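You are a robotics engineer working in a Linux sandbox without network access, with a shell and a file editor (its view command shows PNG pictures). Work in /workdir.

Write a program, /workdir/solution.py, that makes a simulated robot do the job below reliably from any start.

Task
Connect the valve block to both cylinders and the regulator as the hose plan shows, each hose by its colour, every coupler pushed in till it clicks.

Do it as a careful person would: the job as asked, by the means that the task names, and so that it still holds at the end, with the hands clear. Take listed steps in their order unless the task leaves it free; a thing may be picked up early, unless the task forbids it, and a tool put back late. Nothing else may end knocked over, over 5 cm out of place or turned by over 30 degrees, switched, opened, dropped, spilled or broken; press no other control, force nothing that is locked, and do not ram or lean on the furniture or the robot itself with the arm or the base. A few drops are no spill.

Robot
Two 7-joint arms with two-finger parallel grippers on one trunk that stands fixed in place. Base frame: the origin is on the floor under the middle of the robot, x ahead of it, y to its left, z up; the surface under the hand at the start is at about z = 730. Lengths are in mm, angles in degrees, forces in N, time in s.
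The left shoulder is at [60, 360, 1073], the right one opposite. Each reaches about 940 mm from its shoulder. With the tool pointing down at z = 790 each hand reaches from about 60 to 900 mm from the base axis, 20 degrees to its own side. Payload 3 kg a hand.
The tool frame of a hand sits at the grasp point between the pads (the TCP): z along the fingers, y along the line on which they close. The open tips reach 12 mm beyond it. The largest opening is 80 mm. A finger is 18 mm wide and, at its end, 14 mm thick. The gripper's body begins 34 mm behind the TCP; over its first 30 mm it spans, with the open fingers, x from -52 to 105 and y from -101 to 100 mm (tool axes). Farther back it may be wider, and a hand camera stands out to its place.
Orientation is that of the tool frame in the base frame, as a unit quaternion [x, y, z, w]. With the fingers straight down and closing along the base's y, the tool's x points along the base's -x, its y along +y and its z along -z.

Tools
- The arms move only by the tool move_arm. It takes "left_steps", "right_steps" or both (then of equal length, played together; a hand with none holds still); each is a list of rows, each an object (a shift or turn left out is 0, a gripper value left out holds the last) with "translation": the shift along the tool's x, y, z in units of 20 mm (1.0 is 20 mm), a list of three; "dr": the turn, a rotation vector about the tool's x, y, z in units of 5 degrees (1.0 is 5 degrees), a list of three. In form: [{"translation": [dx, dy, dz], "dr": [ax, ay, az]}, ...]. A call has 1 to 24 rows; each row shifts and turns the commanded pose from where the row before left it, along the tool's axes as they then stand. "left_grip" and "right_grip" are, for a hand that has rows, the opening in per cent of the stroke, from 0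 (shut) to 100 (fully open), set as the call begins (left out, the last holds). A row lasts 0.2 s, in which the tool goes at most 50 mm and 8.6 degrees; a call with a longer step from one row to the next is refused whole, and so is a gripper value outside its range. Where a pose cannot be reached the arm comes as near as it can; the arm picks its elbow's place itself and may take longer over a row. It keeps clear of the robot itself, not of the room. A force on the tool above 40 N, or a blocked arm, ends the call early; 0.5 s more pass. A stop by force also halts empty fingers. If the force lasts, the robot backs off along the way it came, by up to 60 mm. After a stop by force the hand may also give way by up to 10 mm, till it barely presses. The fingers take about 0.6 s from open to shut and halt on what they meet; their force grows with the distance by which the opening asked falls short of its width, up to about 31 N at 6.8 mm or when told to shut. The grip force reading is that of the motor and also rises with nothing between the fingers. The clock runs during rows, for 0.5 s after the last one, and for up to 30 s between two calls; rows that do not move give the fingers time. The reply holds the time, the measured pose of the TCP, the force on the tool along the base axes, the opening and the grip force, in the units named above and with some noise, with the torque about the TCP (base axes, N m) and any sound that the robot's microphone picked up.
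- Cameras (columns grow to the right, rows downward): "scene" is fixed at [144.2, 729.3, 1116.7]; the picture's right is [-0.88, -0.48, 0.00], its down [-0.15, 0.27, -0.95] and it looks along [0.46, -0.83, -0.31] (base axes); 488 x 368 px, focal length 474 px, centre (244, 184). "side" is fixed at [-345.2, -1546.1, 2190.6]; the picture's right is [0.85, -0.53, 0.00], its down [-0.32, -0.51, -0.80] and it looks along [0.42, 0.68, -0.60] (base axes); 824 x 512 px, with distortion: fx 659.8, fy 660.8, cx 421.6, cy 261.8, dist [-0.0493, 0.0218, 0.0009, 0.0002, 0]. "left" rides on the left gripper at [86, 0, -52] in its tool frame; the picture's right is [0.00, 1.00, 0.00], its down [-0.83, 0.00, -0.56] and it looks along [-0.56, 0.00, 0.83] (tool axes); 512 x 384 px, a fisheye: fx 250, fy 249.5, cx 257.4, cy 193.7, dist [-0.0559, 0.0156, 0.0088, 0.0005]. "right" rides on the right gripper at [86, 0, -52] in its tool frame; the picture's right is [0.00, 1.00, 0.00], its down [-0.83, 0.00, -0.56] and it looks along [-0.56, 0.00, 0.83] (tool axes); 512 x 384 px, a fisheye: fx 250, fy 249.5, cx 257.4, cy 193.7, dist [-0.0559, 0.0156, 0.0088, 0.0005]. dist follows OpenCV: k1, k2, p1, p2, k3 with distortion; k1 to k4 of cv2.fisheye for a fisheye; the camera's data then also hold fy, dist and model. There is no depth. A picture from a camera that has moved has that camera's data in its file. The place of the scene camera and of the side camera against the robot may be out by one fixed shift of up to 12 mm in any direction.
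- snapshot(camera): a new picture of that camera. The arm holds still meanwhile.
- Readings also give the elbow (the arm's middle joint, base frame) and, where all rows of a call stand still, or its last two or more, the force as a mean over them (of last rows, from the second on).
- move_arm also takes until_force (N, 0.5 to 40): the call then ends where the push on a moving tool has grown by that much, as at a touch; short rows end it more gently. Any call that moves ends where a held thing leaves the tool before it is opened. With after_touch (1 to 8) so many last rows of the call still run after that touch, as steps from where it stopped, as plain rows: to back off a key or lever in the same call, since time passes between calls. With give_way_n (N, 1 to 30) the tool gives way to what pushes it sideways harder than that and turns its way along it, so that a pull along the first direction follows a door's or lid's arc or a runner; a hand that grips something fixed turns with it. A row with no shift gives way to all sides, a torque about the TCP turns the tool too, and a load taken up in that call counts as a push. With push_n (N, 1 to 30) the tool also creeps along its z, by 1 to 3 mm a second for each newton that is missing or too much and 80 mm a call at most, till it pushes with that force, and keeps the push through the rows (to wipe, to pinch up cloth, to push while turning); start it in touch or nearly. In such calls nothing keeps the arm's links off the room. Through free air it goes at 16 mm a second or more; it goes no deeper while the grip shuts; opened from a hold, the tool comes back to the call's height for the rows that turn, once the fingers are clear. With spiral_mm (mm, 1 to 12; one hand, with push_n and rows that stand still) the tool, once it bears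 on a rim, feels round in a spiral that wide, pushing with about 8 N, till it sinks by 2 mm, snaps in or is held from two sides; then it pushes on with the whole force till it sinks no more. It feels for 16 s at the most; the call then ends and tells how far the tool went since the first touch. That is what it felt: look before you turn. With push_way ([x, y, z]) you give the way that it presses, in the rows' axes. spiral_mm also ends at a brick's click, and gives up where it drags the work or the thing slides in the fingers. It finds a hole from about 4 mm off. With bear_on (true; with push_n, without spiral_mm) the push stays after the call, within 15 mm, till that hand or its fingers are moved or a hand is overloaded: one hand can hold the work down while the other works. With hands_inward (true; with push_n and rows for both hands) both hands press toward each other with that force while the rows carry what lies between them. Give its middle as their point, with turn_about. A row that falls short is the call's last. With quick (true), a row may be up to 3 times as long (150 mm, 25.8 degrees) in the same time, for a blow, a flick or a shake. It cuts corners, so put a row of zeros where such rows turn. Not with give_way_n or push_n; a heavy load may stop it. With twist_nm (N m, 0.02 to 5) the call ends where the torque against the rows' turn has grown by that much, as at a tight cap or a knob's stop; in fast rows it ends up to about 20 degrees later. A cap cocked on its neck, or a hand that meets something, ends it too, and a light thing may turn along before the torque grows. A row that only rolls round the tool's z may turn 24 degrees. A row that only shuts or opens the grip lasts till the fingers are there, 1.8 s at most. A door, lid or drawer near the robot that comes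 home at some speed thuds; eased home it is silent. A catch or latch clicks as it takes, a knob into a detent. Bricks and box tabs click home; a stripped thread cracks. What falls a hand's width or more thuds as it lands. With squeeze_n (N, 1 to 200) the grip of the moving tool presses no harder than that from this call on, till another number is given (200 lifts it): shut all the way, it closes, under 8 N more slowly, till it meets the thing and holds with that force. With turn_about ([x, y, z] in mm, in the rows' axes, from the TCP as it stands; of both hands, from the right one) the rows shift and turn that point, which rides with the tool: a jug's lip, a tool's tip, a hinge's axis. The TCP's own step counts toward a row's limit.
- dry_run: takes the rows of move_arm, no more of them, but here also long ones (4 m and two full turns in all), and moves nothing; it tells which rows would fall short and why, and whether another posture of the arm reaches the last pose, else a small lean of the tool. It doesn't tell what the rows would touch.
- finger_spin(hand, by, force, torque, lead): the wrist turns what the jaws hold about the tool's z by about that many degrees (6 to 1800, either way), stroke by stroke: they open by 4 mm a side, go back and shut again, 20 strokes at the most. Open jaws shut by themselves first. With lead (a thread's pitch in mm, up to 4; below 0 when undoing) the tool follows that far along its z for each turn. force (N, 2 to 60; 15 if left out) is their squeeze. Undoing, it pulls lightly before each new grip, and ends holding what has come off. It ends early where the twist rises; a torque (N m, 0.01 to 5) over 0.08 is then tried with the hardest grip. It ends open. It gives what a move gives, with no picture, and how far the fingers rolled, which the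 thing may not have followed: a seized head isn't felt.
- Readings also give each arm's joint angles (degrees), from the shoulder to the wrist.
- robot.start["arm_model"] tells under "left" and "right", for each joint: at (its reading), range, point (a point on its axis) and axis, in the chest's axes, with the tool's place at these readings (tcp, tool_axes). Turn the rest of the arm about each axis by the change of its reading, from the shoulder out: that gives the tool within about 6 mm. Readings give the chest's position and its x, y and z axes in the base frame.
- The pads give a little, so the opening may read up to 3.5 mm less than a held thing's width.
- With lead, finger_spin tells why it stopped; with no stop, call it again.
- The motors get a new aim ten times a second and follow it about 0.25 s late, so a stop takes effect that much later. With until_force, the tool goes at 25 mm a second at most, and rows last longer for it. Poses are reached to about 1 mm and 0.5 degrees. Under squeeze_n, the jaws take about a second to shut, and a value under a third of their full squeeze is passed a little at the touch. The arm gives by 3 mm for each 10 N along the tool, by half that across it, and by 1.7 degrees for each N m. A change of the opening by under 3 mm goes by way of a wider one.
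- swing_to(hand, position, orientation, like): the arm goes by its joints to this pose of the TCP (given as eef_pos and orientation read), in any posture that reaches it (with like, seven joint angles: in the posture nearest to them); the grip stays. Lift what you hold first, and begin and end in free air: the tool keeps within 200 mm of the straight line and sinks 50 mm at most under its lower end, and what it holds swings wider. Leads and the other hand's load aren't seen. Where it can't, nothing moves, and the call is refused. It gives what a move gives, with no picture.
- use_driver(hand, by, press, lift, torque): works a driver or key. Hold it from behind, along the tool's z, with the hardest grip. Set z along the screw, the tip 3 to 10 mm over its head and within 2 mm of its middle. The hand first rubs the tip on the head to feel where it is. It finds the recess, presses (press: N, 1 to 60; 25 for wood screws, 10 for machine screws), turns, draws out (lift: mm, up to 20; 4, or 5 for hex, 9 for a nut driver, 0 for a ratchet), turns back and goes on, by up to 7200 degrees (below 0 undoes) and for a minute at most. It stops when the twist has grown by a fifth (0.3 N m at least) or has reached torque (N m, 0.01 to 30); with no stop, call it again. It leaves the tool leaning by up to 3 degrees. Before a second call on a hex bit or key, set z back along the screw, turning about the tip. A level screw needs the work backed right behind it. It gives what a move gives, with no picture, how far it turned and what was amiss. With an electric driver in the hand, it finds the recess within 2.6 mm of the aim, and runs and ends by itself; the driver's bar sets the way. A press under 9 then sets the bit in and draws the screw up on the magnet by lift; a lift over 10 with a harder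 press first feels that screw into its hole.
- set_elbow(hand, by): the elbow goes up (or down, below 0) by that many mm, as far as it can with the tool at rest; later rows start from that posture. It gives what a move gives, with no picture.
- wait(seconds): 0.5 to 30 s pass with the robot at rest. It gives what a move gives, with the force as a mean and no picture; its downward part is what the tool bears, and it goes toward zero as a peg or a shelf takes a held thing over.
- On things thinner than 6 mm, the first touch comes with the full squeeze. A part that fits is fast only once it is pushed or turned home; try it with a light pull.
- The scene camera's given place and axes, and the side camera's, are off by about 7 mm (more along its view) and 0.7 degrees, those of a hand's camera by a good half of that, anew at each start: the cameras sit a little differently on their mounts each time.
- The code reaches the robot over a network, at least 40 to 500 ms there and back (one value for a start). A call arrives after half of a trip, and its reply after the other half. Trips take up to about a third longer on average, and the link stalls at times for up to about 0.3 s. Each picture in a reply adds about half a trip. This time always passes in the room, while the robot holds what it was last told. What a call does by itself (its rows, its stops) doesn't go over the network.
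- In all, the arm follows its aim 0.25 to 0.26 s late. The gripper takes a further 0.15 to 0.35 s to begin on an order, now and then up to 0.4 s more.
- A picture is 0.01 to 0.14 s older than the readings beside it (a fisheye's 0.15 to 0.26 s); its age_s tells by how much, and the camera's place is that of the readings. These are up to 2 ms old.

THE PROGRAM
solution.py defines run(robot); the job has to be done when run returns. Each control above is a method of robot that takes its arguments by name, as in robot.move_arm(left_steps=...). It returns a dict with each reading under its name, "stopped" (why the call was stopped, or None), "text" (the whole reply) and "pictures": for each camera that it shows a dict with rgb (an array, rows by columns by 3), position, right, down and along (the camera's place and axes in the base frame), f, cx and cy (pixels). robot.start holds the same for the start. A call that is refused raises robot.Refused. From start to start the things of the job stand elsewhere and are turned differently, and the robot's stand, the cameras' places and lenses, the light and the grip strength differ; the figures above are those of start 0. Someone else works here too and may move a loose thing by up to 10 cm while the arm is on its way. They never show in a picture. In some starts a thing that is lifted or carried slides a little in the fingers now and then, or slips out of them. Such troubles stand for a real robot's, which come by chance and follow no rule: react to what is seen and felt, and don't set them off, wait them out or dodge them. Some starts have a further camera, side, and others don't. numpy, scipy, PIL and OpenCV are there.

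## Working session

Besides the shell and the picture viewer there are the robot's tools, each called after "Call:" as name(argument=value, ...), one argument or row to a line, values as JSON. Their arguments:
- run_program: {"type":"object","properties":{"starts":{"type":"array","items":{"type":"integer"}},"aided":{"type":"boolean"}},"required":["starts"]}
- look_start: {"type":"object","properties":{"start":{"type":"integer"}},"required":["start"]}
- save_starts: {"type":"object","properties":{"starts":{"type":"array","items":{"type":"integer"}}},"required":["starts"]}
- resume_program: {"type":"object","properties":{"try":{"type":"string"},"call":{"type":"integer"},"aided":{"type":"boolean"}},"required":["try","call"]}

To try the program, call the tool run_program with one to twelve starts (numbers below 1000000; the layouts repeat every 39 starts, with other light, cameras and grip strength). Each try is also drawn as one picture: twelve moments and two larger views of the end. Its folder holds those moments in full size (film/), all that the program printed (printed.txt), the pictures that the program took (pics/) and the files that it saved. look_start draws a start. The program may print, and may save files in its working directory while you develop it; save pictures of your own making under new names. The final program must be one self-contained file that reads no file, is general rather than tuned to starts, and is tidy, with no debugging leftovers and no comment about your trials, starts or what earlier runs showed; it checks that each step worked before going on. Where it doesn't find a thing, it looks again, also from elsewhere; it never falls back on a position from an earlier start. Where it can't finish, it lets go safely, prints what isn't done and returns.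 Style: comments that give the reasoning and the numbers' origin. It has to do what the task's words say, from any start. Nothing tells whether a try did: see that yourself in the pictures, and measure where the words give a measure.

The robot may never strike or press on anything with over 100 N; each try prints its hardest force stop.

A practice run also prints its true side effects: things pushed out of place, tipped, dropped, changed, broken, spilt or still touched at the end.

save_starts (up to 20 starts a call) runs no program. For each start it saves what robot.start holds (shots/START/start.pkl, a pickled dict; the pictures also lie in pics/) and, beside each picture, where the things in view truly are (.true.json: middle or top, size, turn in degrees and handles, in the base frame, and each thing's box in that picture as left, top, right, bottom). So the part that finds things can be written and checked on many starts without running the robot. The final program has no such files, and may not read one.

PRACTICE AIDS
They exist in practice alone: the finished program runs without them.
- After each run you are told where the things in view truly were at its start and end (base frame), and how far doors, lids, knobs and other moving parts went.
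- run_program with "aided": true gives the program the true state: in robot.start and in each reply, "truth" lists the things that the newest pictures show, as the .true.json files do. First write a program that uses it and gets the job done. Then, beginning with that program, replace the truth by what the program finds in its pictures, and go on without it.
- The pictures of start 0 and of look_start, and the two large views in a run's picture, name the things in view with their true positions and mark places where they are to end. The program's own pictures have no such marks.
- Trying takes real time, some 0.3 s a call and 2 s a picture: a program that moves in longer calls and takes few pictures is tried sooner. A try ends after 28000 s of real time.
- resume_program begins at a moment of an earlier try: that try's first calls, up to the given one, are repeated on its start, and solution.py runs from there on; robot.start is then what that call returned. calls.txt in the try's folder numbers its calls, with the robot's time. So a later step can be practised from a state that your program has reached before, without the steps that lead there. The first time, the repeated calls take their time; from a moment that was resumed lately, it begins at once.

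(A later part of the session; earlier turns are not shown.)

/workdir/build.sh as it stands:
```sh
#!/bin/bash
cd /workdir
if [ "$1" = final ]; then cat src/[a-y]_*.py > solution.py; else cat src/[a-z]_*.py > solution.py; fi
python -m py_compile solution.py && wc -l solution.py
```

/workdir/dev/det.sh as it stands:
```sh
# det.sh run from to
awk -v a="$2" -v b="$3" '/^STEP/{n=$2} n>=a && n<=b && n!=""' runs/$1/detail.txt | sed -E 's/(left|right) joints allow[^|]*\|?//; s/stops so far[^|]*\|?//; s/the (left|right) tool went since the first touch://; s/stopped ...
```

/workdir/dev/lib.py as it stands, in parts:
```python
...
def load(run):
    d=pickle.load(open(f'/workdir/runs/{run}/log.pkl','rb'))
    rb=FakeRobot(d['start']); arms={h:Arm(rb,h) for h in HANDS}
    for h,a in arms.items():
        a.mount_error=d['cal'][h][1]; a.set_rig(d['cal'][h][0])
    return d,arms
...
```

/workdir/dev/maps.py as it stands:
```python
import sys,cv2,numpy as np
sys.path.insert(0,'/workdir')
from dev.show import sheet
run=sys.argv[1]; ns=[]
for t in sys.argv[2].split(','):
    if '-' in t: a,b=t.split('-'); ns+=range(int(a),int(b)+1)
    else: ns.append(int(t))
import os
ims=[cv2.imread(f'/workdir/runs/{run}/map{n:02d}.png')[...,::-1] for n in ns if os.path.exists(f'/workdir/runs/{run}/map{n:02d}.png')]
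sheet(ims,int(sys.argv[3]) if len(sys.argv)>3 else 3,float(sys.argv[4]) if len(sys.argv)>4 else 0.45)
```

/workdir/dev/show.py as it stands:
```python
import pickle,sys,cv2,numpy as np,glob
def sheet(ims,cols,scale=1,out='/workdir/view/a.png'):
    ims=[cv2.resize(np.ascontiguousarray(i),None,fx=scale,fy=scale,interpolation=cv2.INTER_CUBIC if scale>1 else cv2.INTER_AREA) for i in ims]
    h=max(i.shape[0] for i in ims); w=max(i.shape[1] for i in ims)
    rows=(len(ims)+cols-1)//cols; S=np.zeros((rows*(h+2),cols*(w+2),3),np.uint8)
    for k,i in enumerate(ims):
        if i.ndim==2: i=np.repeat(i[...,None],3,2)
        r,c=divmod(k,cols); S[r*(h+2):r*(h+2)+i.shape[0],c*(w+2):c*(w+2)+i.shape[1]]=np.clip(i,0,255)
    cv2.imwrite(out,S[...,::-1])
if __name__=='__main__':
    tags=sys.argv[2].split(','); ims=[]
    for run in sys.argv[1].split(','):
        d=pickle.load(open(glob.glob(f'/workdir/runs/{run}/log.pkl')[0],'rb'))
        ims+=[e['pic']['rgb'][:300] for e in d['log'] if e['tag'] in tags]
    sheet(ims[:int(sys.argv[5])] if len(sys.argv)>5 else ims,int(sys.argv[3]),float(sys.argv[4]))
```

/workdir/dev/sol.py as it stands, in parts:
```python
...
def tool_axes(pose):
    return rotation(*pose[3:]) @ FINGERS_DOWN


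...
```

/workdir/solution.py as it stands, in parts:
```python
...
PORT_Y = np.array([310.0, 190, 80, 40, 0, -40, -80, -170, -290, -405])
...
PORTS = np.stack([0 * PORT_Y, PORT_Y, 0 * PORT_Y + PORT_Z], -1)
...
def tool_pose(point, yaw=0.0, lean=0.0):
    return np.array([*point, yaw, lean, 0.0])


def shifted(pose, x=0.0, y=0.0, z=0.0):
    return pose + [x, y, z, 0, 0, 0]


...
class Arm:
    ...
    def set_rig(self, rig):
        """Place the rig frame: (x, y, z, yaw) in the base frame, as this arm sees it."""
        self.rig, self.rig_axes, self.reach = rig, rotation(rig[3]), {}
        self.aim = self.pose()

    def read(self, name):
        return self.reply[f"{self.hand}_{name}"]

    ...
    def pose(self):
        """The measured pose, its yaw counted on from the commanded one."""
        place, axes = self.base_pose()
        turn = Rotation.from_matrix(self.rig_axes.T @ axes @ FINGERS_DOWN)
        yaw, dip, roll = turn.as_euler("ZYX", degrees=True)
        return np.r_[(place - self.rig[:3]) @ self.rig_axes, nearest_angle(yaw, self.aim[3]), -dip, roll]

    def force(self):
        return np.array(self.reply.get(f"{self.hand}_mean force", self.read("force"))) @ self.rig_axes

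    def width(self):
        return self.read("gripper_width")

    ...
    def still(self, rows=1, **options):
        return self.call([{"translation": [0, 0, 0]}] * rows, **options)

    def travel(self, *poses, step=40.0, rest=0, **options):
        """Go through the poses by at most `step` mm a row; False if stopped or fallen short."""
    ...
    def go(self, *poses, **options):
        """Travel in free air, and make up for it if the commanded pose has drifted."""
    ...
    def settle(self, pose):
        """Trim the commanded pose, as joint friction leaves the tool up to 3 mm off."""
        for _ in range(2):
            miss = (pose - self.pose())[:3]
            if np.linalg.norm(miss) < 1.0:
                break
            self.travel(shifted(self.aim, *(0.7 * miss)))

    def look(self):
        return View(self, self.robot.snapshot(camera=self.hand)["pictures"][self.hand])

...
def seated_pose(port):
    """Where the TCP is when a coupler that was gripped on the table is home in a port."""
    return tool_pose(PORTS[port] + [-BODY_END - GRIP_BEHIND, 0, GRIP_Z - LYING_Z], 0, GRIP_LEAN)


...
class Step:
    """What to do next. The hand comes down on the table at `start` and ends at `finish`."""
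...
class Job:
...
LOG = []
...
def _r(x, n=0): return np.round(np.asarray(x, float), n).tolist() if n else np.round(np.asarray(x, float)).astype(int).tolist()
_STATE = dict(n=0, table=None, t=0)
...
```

```bash
cd /workdir; bash dev/det.sh 012_start2 8 9 | grep -v "^plan" | cut -c1-170 | head -48; python dev/maps.py 012_start2 4-12 3 0.45
```

```text
STEP 8 plug red right 2 [-257, -205, 14, -103, 15, 0] [-20, 80, 52, 0, 15, 0]
458.4 r 18 26.0 [-257.2, -207.2, 100.3, -103.0, 14.9, -0.2] F [0.3, -0.1, -0.1] w 25.9 j [86, 22, -59, 147, 14, 32, 118] 
459.5 r 2 [-257.0, -207.2, 61.9, -102.8, 15.0, -0.2] F [0.3, 0.4, -1.3] w 25.9 j [82, 30, -52, 145, 28, 29, 109] 
460.3 r 1 [-257.1, -205.9, 63.1, -103.0, 14.9, -0.2] F [0.1, -0.3, 0.2] w 25.9 j [84, 31, -53, 145, 29, 30, 108] 
461.1 r 1 [-257.0, -205.1, 62.3, -103.0, 15.0, -0.2] F [-0.0, 0.2, -0.1] w 25.9 j [85, 32, -54, 145, 31, 30, 107] 
464.1 r 11 {'until_force': 5} [-256.4, -204.8, 16.0, -103.3, 15.0, -0.1] F [0.5, 0.0, 1.4] w 25.9 j [78, 40, -45, 142, 41, 27, 101]  stop11 touch
465.2 r 1 {'until_force': 7} [-255.5, -204.5, 14.2, -103.2, 15.0, -0.3] F [-0.3, -0.7, 1.3] w 25.9 j [78, 40, -44, 141, 41, 27, 101]  stop1 touch
466.8 r 4 0 [-256.7, -204.7, 14.1, -103.2, 15.0, -0.3] F [0.0, 0.1, 0.4] w 15.9 j [78, 40, -44, 141, 41, 27, 101] 
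468.3 r 4 [-258.7, -204.7, 76.0, -102.8, 15.2, -0.1] F [-0.3, 0.2, -0.5] w 15.9 j [91, 33, -60, 145, 34, 33, 105] 
472.1 r 16 [-47.7, 80.6, 79.3, -0.1, 15.1, -0.1] F [-0.9, -0.4, 0.1] w 15.9 j [55, 51, -22, 90, 14, 31, 31] 
474.4 r 8 {'until_force': 6} [-41.9, 79.9, 52.0, -0.0, 15.1, -0.2] F [-0.1, -0.1, -0.4] w 15.9 j [55, 55, -22, 87, 16, 30, 30] 
475.2 r 1 [-39.5, 80.1, 52.4, -0.0, 15.1, -0.2] F [-0.3, -0.2, -0.5] w 15.9 j [55, 55, -22, 87, 16, 30, 30] 
492.8 r 3 {'push_n': 20, 'spiral_mm': 7} [-32.5, 77.7, 57.1, 0.4, 15.1, -0.0] F [-7.7, -0.2, -0.3] w 13.7 j [53, 55, -22, 86, 15, 31, 30]   [1.6, -3.0, 5.7]
493.7 r 2 [-35.5, 75.0, 56.8, 0.3, 14.9, -0.1] F [0.7, -0.1, -0.5] w 13.7 j [54, 54, -22, 87, 15, 30, 30] 
495.1 r 4 {'until_force': 6} [-36.5, 77.4, 51.2, -0.3, 15.1, -0.1] F [0.3, -0.2, -0.8] w 13.7 j [54, 55, -22, 86, 15, 30, 31] 
495.9 r 1 [-37.4, 78.5, 51.3, -0.3, 15.1, -0.1] F [0.3, 0.0, -0.1] w 13.7 j [54, 55, -22, 87, 15, 30, 31] 
496.7 r 1 [-38.0, 80.2, 52.4, -0.3, 15.1, -0.1] F [0.2, -0.1, -0.5] w 13.7 j [54, 55, -22, 86, 15, 30, 31] 
514.2 r 3 {'push_n': 20, 'spiral_mm': 12} [-32.4, 79.1, 58.4, 0.1, 15.1, -0.2] F [-7.7, -0.3, -0.1] w 13.7 j [53, 55, -21, 86, 14, 31, 31]   [0.1, -1.4, 6.8]
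515.2 r 2 [-35.0, 76.6, 58.4, 0.1, 15.1, -0.2] F [0.0, -0.4, -0.3] w 13.7 j [53, 54, -21, 87, 14, 30, 31] 
516.4 r 3 [-61.4, 77.3, 57.3, 0.1, 15.1, -0.2] F [-0.4, -0.0, -0.5] w 13.7 j [56, 51, -22, 93, 14, 27, 32] 
517.1 r 1 [-61.0, 76.8, 77.6, 0.1, 14.9, -0.2] F [-0.1, 0.7, -0.8] w 13.7 j [56, 49, -22, 94, 13, 29, 32] 
520.5 r 14 [-256.4, -205.6, 78.2, -103.3, 15.1, -0.0] F [0.3, -0.4, -0.5] w 13.7 j [90, 32, -60, 145, 32, 33, 106] 
523.7 r 13 {'until_force': 5} [-253.8, -206.4, 16.1, -103.0, 15.0, 0.1] F [-0.6, -0.3, 0.4] w 13.7 j [78, 40, -45, 141, 41, 27, 101] 
525.3 r 3 22.7 [-254.2, -206.4, 16.1, -103.1, 15.0, 0.1] F [-0.2, 0.0, -0.1] w 22.9 j [78, 40, -45, 141, 41, 27, 101] 
526.4 r 3 26.9 [-254.2, -206.4, 16.1, -103.1, 15.0, 0.1] F [0.2, -0.2, 0.1] w 27.0 j [78, 40, -45, 141, 41, 27, 101] 
527.6 r 3 [-254.6, -207.4, 41.8, -103.1, 15.0, 0.1] F [-1.1, -0.3, -0.7] w 27.0 j [82, 36, -50, 143, 37, 29, 103] 
529.1 r 4 [-255.4, -206.1, 140.5, -103.0, 15.0, 0.1] F [0.2, -0.9, -0.4] w 27.0 j [108, 33, -80, 146, 31, 43, 105] 
533.7 r 20 [-111.0, -291.4, 278.7, -0.1, -20.1, 0.3] F [0.2, 0.2, 0.1] w 27.0 j [56, 24, -58, 106, 20, 82, -9] 
540.8 l 14 [-110.2, 231.8, 278.9, 0.0, -20.0, 0.0] F [0.3, -0.2, -0.0] w 22.7 j [17, 17, -4, 103, 6, 80, 12] 
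545.5 l 12 [-367.6, 622.9, 369.2, -0.4, -0.0, 0.0] F [0.9, -0.3, -0.5] w 22.7 j [-7, -38, -30, 146, -19, 70, -24] 
547.5 r 7 [-192.0, -200.7, 150.1, 0.2, -19.9, 0.4] F [-0.1, 0.5, -0.6] w 27.0 j [11, 15, 5, 127, 5, 57, 12] 
STEP 9 plug red right 2 [-250, -205, 14, -104, 15, 0] [-20, 80, 52, 0, 15, 0]
553.2 r 18 26.0 [-249.1, -203.3, 100.2, -104.2, 14.7, -0.0] F [-0.9, -0.1, 0.0] w 25.7 j [85, 22, -58, 145, 15, 33, 118] 
554.2 r 2 [-248.4, -203.1, 60.4, -104.1, 14.7, 0.0] F [0.1, 0.9, 0.4] w 25.7 j [81, 32, -51, 143, 28, 30, 110] 
555.0 r 1 [-248.9, -204.4, 61.7, -104.1, 14.6, 0.0] F [-0.1, 0.5, 0.2] w 25.7 j [82, 32, -52, 144, 30, 30, 108] 
555.7 r 1 [-249.0, -204.1, 62.8, -104.1, 14.7, 0.0] F [-0.1, -0.1, -0.1] w 25.7 j [83, 32, -53, 143, 31, 31, 108] 
558.6 r 11 {'until_force': 5} [-250.7, -204.2, 14.2, -104.1, 14.7, 0.0] F [-0.1, -0.3, 0.0] w 25.7 j [78, 40, -45, 140, 42, 28, 101]   stop11 the force on the tool passed
560.4 r 4 0 [-250.8, -204.2, 14.2, -104.1, 14.7, 0.0] F [-0.2, 0.0, 0.1] w 15.8 j [78, 40, -45, 140, 42, 28, 101]  
561.8 r 4 [-250.0, -205.5, 78.4, -103.9, 15.1, -0.1] F [0.6, -0.3, -0.2] w 15.8 j [89, 33, -59, 144, 32, 34, 106]  
565.6 r 16 [-45.1, 79.6, 76.7, -0.1, 14.9, 0.1] F [0.7, 0.1, 0.2] w 15.5 j [55, 51, -23, 90, 15, 31, 30]  
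567.9 r 8 {'until_force': 6} [-38.7, 80.0, 52.2, -0.1, 14.9, 0.1] F [0.3, -0.3, -0.2] w 15.5 j [54, 55, -22, 87, 15, 30, 30]  
585.4 r 3 {'push_n': 20, 'spiral_mm': 7} [-32.6, 84.2, 55.6, 0.2, 14.6, -0.1] F [-7.6, -0.5, -0.5] w 14.1 j [53, 56, -21, 84, 14, 32, 31]   [1.0, 4.0, 4.9] | 
586.4 r 2 [-35.3, 82.2, 58.1, 0.2, 14.6, -0.1] F [-0.9, -0.4, -0.2] w 14.1 j [53, 55, -21, 86, 14, 31, 31]  
587.8 r 4 {'until_force': 6} [-35.6, 77.8, 54.1, -0.3, 15.4, 0.1] F [-0.2, -0.6, 0.1] w 14.1 j [53, 55, -21, 87, 14, 29, 31]  
588.5 r 1 [-38.3, 78.7, 52.1, -0.3, 15.4, 0.1] F [0.0, -0.2, -0.1] w 14.1 j [54, 55, -21, 87, 14, 29, 31]  
589.3 r 1 [-38.5, 80.3, 52.2, -0.3, 15.3, 0.1] F [0.2, -0.3, -0.8] w 14.1 j [54, 55, -21, 87, 14, 29, 31]  
606.9 r 3 {'push_n': 20, 'spiral_mm': 12} [-32.5, 74.1, 49.7, -0.2, 15.5, 0.2] F [-7.8, -0.2, -0.0] w 14.1 j [52, 55, -20, 86, 14, 29, 31]   [-0.1, -6.3, -1.4] | 
607.9 r 2 [-36.3, 72.8, 48.9, -0.3, 15.4, 0.1] F [0.7, -0.8, 0.1] w 14.1 j [52, 55, -20, 88, 13, 28, 31]  
```

View /workdir/view/a.png

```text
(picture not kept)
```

```bash
cd /workdir/dev; cat > held.py <<'EOF'
from lib import *
from show import sheet
ims=[]
for run in sys.argv[1:]:
    d,arms=load(run)
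    for e in d['log']:
        if e['pose'][2]<90 and e['width']<20:
            a=arms[e['hand']]
            im=cv2.imdecode(e['pic']['rgb'],1)[...,::-1]
            im=np.ascontiguousarray(cv2.resize(im[180:350,182:332],None,fx=1.3,fy=1.3))
            s=''
            R=tool_axes(e['pose'])
            for x in e['truth'] or []:
                if 'coupler' in x['name']:
                    c=(x['centre']-a.rig[:3])@a.rig_axes-e['pose'][:3]
                    if np.linalg.norm(c)<25: s=f"{np.round(c).astype(int).tolist()} {x['yaw']:.0f} {x.get('tilt')}"
            cv2.putText(im,f"{run[9:]}/{e['n']} w{e['width']}",(2,12),0,0.45,(255,255,255),1)
            cv2.putText(im,s,(2,28),0,0.45,(255,255,255),1)
            ims.append(im)
sheet(ims,8,1)
EOF
python held.py 012_start0 012_start2 012_start3; cp ../view/a.png ../view/b.png
```

```text
(no output)
```

View /workdir/view/b.png

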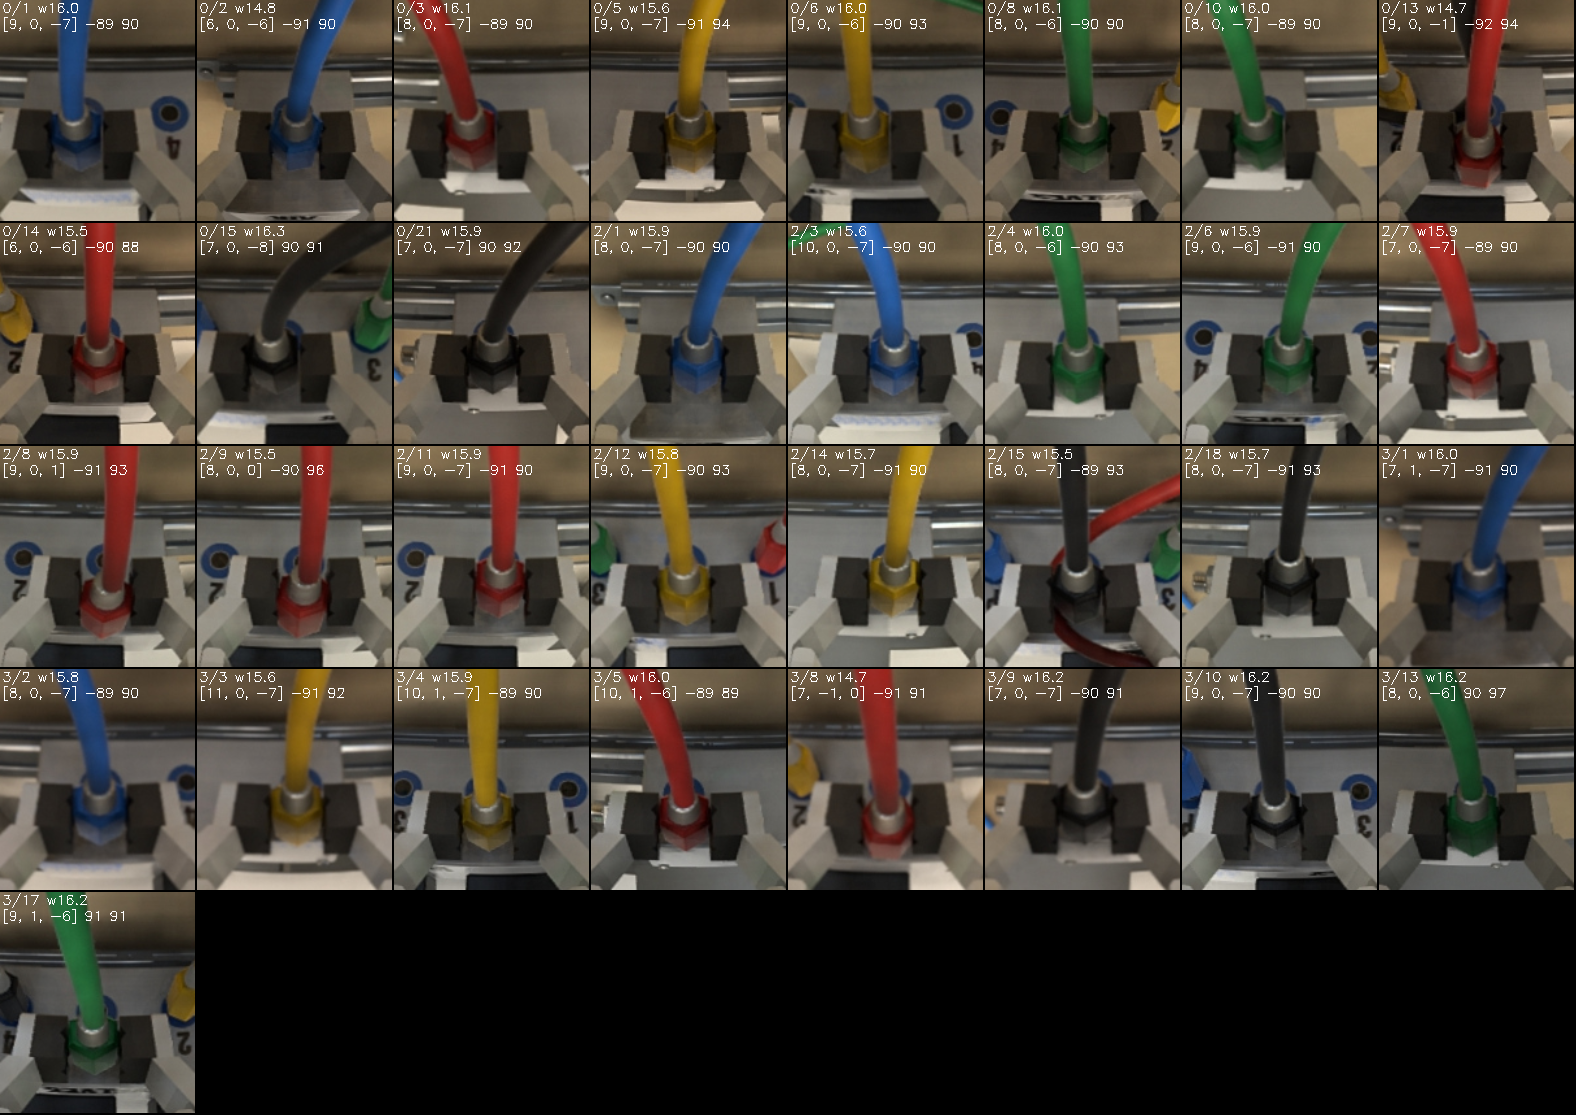

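```bash
cd /workdir; grep -n -E "34[0-9]\.[0-9]" runs/012_start0/calls.txt | cut -c1-150; head -3 runs/012_start0/calls.txt | cut -c1-200; grep -h "passed" runs/012_start*/detail.txt | sed -E 's/j \[.*stopped in/stopped in/' | cut -c1-200 | head -30
```

```text
170:170 342.6 s move_arm
171:171 344.1 s move_arm
172:172 345.7 s move_arm
173:173 346.6 s move_arm
174:174 348.4 s move_arm
175:175 349.7 s move_arm
1 3.5 s move_arm
2 5.8 s move_arm
3 6.0 s snapshot
     273.7 r 11 {'until_force': 5} None [-193.3, -115.0, 12.4, -96.5, 0.2, 0.0] F [0.2, -0.2, 1.0] w 18.0 stopped in row 11 (right hand): the force on the tool passed its limit at 40 N (the readings a
     274.9 r 4 {} 0 [-193.9, -115.0, 12.3, -96.3, -0.1, -0.1] F [-1.0, -0.6, 2.5] w 14.4 stopped in row 1 (right hand): the force on the tool passed its limit at 40 N (the readings are from after the 
     568.9 l 11 {'until_force': 5} None [-204.8, 295.8, 14.3, 65.0, 15.2, 0.1] F [-0.3, 0.8, 0.0] w 26.0 stopped in row 11 (left hand): the force on the tool passed its limit at 40 N (the readings are
     659.7 r 10 {'until_force': 5} None [-265.3, -133.2, 14.1, -72.8, 15.0, -0.0] F [0.4, 0.2, 0.4] w 26.0 stopped in row 10 (right hand): the force on the tool passed its limit at 40 N (the readings 
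     313.9 r 10 {'until_force': 5} None [-149.7, -311.3, 14.4, -76.0, 14.9, -0.2] F [0.5, 0.1, -0.1] w 25.7 stopped in row 10 (right hand): the force on the tool passed its limit at 40 N (the readings
     757.0 r 3 {} 4.0 [-63.2, -402.5, 12.4, -22.0, -0.1, -0.0] F [-1.0, -1.4, 5.5] w 7.6 stopped in row 1 (right hand): the force on the tool passed its limit at 40 N (the readings are from after the 
     1022.6 r 10 {'until_force': 5} None [-289.8, -95.0, 14.4, 168.9, 15.0, -0.1] F [0.2, -0.3, -0.1] w 25.9 stopped in row 10 (right hand): the force on the tool passed its limit at 40 N (the reading
     1104.1 l 15 {} None [-130.7, 221.4, 225.2, 19.4, -14.4, -1.9] F [7.8, -8.2, -13.6] w 12.3 stopped in row 11 (left hand): the force on the tool passed its limit at 48 N (the readings are from afte
     1183.4 l 11 {'until_force': 5} None [-173.6, -41.3, 12.4, -101.9, 0.2, 0.0] F [0.8, 0.7, 0.3] w 17.8 stopped in row 11 (left hand): the force on the tool passed its limit at 40 N (the readings ar
     1201.2 l 19 {} None [-180.3, 17.9, 155.3, -89.3, -2.1, 2.1] F [18.0, -17.7, -11.6] w 14.4 stopped in row 5 (left hand): the force on the tool passed its limit at 48 N (the readings are from after
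     1373.2 l 11 {'until_force': 5} None [-343.3, 34.5, 14.4, -107.2, 14.8, 0.2] F [-0.5, -0.3, 0.2] w 25.7 stopped in row 11 (left hand): the force on the tool passed its limit at 40 N (the readings 
     1443.7 l 11 {'until_force': 5} None [-334.6, 62.9, 12.4, -109.8, -0.1, 0.3] F [-0.2, 0.2, -0.7] w 17.8 stopped in row 11 (left hand): the force on the tool passed its limit at 40 N (the readings 
     558.6 r 11 {'until_force': 5} None [-250.7, -204.2, 14.2, -104.1, 14.7, 0.0] F [-0.1, -0.3, 0.0] w 25.7 stopped in row 11 (right hand): the force on the tool passed its limit at 40 N (the reading
     792.6 r 11 {'until_force': 5} None [-260.6, -302.9, 12.4, -95.7, -0.6, -0.1] F [0.0, -0.6, 1.3] w 17.6 stopped in row 11 (right hand): the force on the tool passed its limit at 40 N (the readings
     921.5 r 4 {} 0 [-157.9, -352.7, 13.5, -53.6, -0.0, 0.0] F [-2.2, 0.2, 6.0] w 12.0 stopped in row 1 (right hand): the force on the tool passed its limit at 40 N (the readings are from after the st
     986.3 r 11 {'until_force': 5} None [-190.5, -389.2, 14.4, -67.1, 15.0, 0.1] F [-0.3, 0.2, 0.5] w 26.1 stopped in row 11 (right hand): the force on the tool passed its limit at 40 N (the readings 
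     102.9 r 11 {'until_force': 5} None [-159.3, -319.4, 14.4, -86.7, 14.9, -0.2] F [-0.3, -0.1, 0.3] w 26.0 stopped in row 11 (right hand): the force on the tool passed its limit at 40 N (the reading
     156.6 r 11 {'until_force': 5} None [-136.3, 20.1, 14.2, 81.8, 14.7, 0.0] F [-1.0, 0.5, 1.2] w 26.2 stopped in row 11 (right hand): the force on the tool passed its limit at 40 N (the readings are
     431.7 r 11 {'until_force': 5} None [-225.6, -165.6, 14.0, -74.8, 14.8, 0.1] F [0.1, -0.3, 0.9] w 25.8 stopped in row 11 (right hand): the force on the tool passed its limit at 40 N (the readings 
     534.9 l 11 {'until_force': 5} None [-252.1, 87.8, 14.2, 93.1, 15.4, -0.1] F [-0.8, 0.9, 1.1] w 25.3 stopped in row 11 (left hand): the force on the tool passed its limit at 40 N (the readings are
     647.4 l 15 {} None [-126.9, 228.9, 227.1, 18.1, -15.3, -2.0] F [8.2, -9.3, -14.0] w 10.0 stopped in row 12 (left hand): the force on the tool passed its limit at 47 N (the readings are from after
     740.5 r 15 {} None [-184.4, -92.7, 170.1, -58.3, -4.8, 1.8] F [1.5, -1.6, -0.9] w 17.0 stopped in row 5 (right hand): the force on the tool passed its limit at 50 N (the readings are from after t
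     762.6 l 11 {'until_force': 5} None [-228.8, 13.4, 12.4, -71.0, -0.1, -0.1] F [-0.3, 1.0, -0.4] w 17.4 stopped in row 11 (left hand): the force on the tool passed its limit at 40 N (the readings a
```

```bash
cd /workdir; cat > dev/resume_head.py <<'EOF'


def restore(robot, run):
    d = pickle.load(open(f'/workdir/runs/{run}/log.pkl', 'rb'))
    now = robot.start
    class P:
        start = d['start']; Refused = robot.Refused
        def __getattr__(s, n): return getattr(robot, n)
    job = Job(P())
    job.plan = d['plan']
    for a in job.arms:
        a.reply = now; a.mount_error = d['cal'][a.hand][1]; a.set_rig(d['cal'][a.hand][0])
    return job
def where(arm, port):
    arm.look()
    for x in LOG[-1]['truth'] or []:
        if 'coupler' in x['name']:
            c = (x['centre'] - arm.rig[:3]) @ arm.rig_axes
            if np.linalg.norm(c - PORTS[port]) < 30: print('   truth', _r(c - PORTS[port], 1), x['yaw'], x['tilt'])
def say(tag, arm):
    print(tag, _r(arm.pose(), 1), 'F', _r(arm.force(), 1), 'w', arm.width(), 'ff', arm.read('finger_force'), arm.reply['stopped'] and arm.reply['stopped'][:60], [l for l in arm.reply['text'].split('\n') if 'heard' in l])
EOF
./build.sh; cat dev/resume_head.py >> solution.py; cat >> solution.py <<'EOF'
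def run(robot):
    job = restore(robot, '012_start0'); arm = job.arms[1]; port = 7
    _STATE.update(sp=[], step=Step(0,'plug',0,arm,None,seated_pose(port)))
    say('now', arm); where(arm, port)
    arm.still(3, opening=23); say('open', arm); where(arm, port)
    seat = seated_pose(port)
    arm.go(shifted(seat, x=-28, z=-2), step=10); arm.settle(shifted(seat, x=-28, z=-2)); say('back', arm); where(arm, port)
    arm.still(4, opening=9); say('narrow', arm); where(arm, port)
    for k in range(8):
        arm.travel(shifted(arm.aim, x=2), rest=2); say(f'push{k}', arm)
        if k in (4, 7): where(arm, port)
        if arm.force()[0] < -25: break
    where(arm, port)
    arm.travel(shifted(arm.aim, x=-6)); arm.still(3, opening=23); arm.travel(shifted(arm.aim, z=40), step=10)
    for lean, x, z in ((-34, 40, 130), (-20, 10, 120), (-20, -10, 110)):
        arm.go(tool_pose([x - 60, PORT_Y[port], z + 40], 0, lean), rest=2); where(arm, port)
    pickle.dump(dict(log=LOG), open('log.pkl', 'wb'))
EOF
```

```text
1099 solution.py
```

Call:
resume_program(
  try="012_start0",
  call=170,
  aided=true,
)

```text
start 0: the program ran to its end; ended at 389 s after 28 calls; force stops 1, the hardest at 40 N; side effects: none; picture: runs/013_start0/film.png
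truly, at the start (base frame, mm): red air hose middle [526.0, 22.0, 734.0]; red coupler middle [502.0, 278.0, 737.0], turned 5.0 degrees; red coupler middle [550.0, -234.0, 737.0], turned -175.0 degrees; yellow air hose middle [449.0, 23.0, 734.0]; yellow coupler middle [460.0, 280.0, 737.0], turned -2.0 degrees; yellow coupler middle [438.0, -235.0, 737.0], turned 178.0 degrees; green air hose middle [668.0, -117.0, 734.0]; green coupler middle [688.0, 140.0, 737.0], turned -4.0 degrees; green coupler middle [650.0, -374.0, 737.0], turned 178.0 degrees; black air hose middle [501.0, -86.0, 734.0]; black coupler middle [514.0, 171.0, 738.0], turned -5.0 degrees; black coupler middle [491.0, -343.0, 737.0], turned 177.0 degrees; blue air hose middle [631.0, 51.0, 735.0]; blue coupler middle [588.0, 304.0, 737.0], turned 9.0 degrees; blue coupler middle [697.0, -198.0, 738.0], turned -160.0 degrees; hose plan middle [904.0, -59.0, 898.0], turned -93.0 degrees
truly, at the end (base frame, mm): red air hose middle [555.0, 2.0, 744.0]; red coupler middle [698.0, 171.0, 775.0], turned -90.0 degrees; red coupler middle [507.0, -244.0, 737.0], turned 177.0 degrees; yellow air hose middle [522.0, -39.0, 747.0]; yellow coupler middle [443.0, 196.0, 737.0], turned 8.0 degrees; yellow coupler middle [698.0, -189.0, 775.0], turned -91.0 degrees; green air hose middle [610.0, -126.0, 734.0]; green coupler middle [692.0, 118.0, 737.0], turned -12.0 degrees; green coupler middle [516.0, -366.0, 737.0], turned 163.0 degrees; black air hose middle [521.0, -88.0, 736.0]; black coupler middle [561.0, 166.0, 737.0], turned -1.0 degrees; black coupler middle [490.0, -343.0, 737.0], turned 179.0 degrees; blue air hose middle [569.0, -220.0, 746.0]; blue coupler middle [698.0, -99.0, 775.0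], turned -90.0 degrees; blue coupler middle [658.0, -412.0, 738.0], turned -127.0 degrees; hose plan middle [904.0, -59.0, 898.0], turned -93.0 degrees
now [-19.9, -169.8, 51.4, 0.0, 13.6, 0.0] F [-6.2, -0.3, -0.5] w 15.9 ff 30.8 stopped in row 3 (right hand): it sank and bears again, or i ['heard: snap']
   truth [-12.0, 0.2, 0.0] -90.0 91
open [-19.9, -169.8, 51.4, 0.0, 13.6, 0.0] F [-0.0, -0.1, -0.4] w 22.9 ff 0.0 None []
   truth [-12.0, 0.2, 0.0] -90.0 91
back [-47.4, -170.0, 49.8, 0.0, 15.2, -0.1] F [-0.8, 0.3, 0.4] w 22.9 ff 0.2 None []
   truth [-12.0, 0.2, 0.0] -90.0 91
narrow [-47.4, -170.0, 49.9, 0.0, 15.2, -0.1] F [-0.1, 0.2, 0.0] w 9.6 ff 0.1 None []
   truth [-12.0, 0.2, 0.0] -90.0 91
push0 [-45.3, -169.9, 48.8, 0.0, 15.2, -0.1] F [0.1, -0.1, 0.4] w 9.6 ff 0.0 None []
push1 [-42.8, -169.7, 49.9, 0.0, 15.2, -0.1] F [0.3, 0.1, -0.2] w 9.6 ff 0.0 None []
push2 [-41.9, -169.2, 50.0, 0.0, 15.2, -0.1] F [-0.1, -0.2, -0.2] w 9.6 ff 0.5 None []
push3 [-40.7, -169.8, 49.7, 0.0, 15.2, -0.1] F [0.4, -0.2, -0.0] w 9.6 ff 0.0 None []
push4 [-38.5, -169.7, 49.6, 0.0, 15.1, -0.1] F [0.1, 0.3, -0.2] w 9.7 ff 0.1 None []
   truth [-12.0, 0.2, 0.0] -90.0 91
push5 [-36.1, -169.0, 49.9, 0.0, 15.1, 0.0] F [-3.1, -0.2, 0.4] w 15.7 ff 19.3 None []
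push6 [-36.1, -169.0, 49.9, 0.0, 14.8, 0.0] F [-6.7, -0.9, 1.9] w 15.2 ff 31.1 None []
push7 [-36.0, -169.0, 49.7, 0.0, 14.6, 0.0] F [-13.4, -2.0, 3.6] w 15.2 ff 31.2 None []
   truth [-12.0, 0.2, 0.0] -91.0 91
   truth [-12.0, 0.2, -1.0] -91.0 91
   truth [-12.0, 0.2, 0.0] -91.0 91
   truth [-12.0, 0.2, 0.0] -91.0 91
   truth [-12.0, 0.2, 0.0] -91.0 91
```

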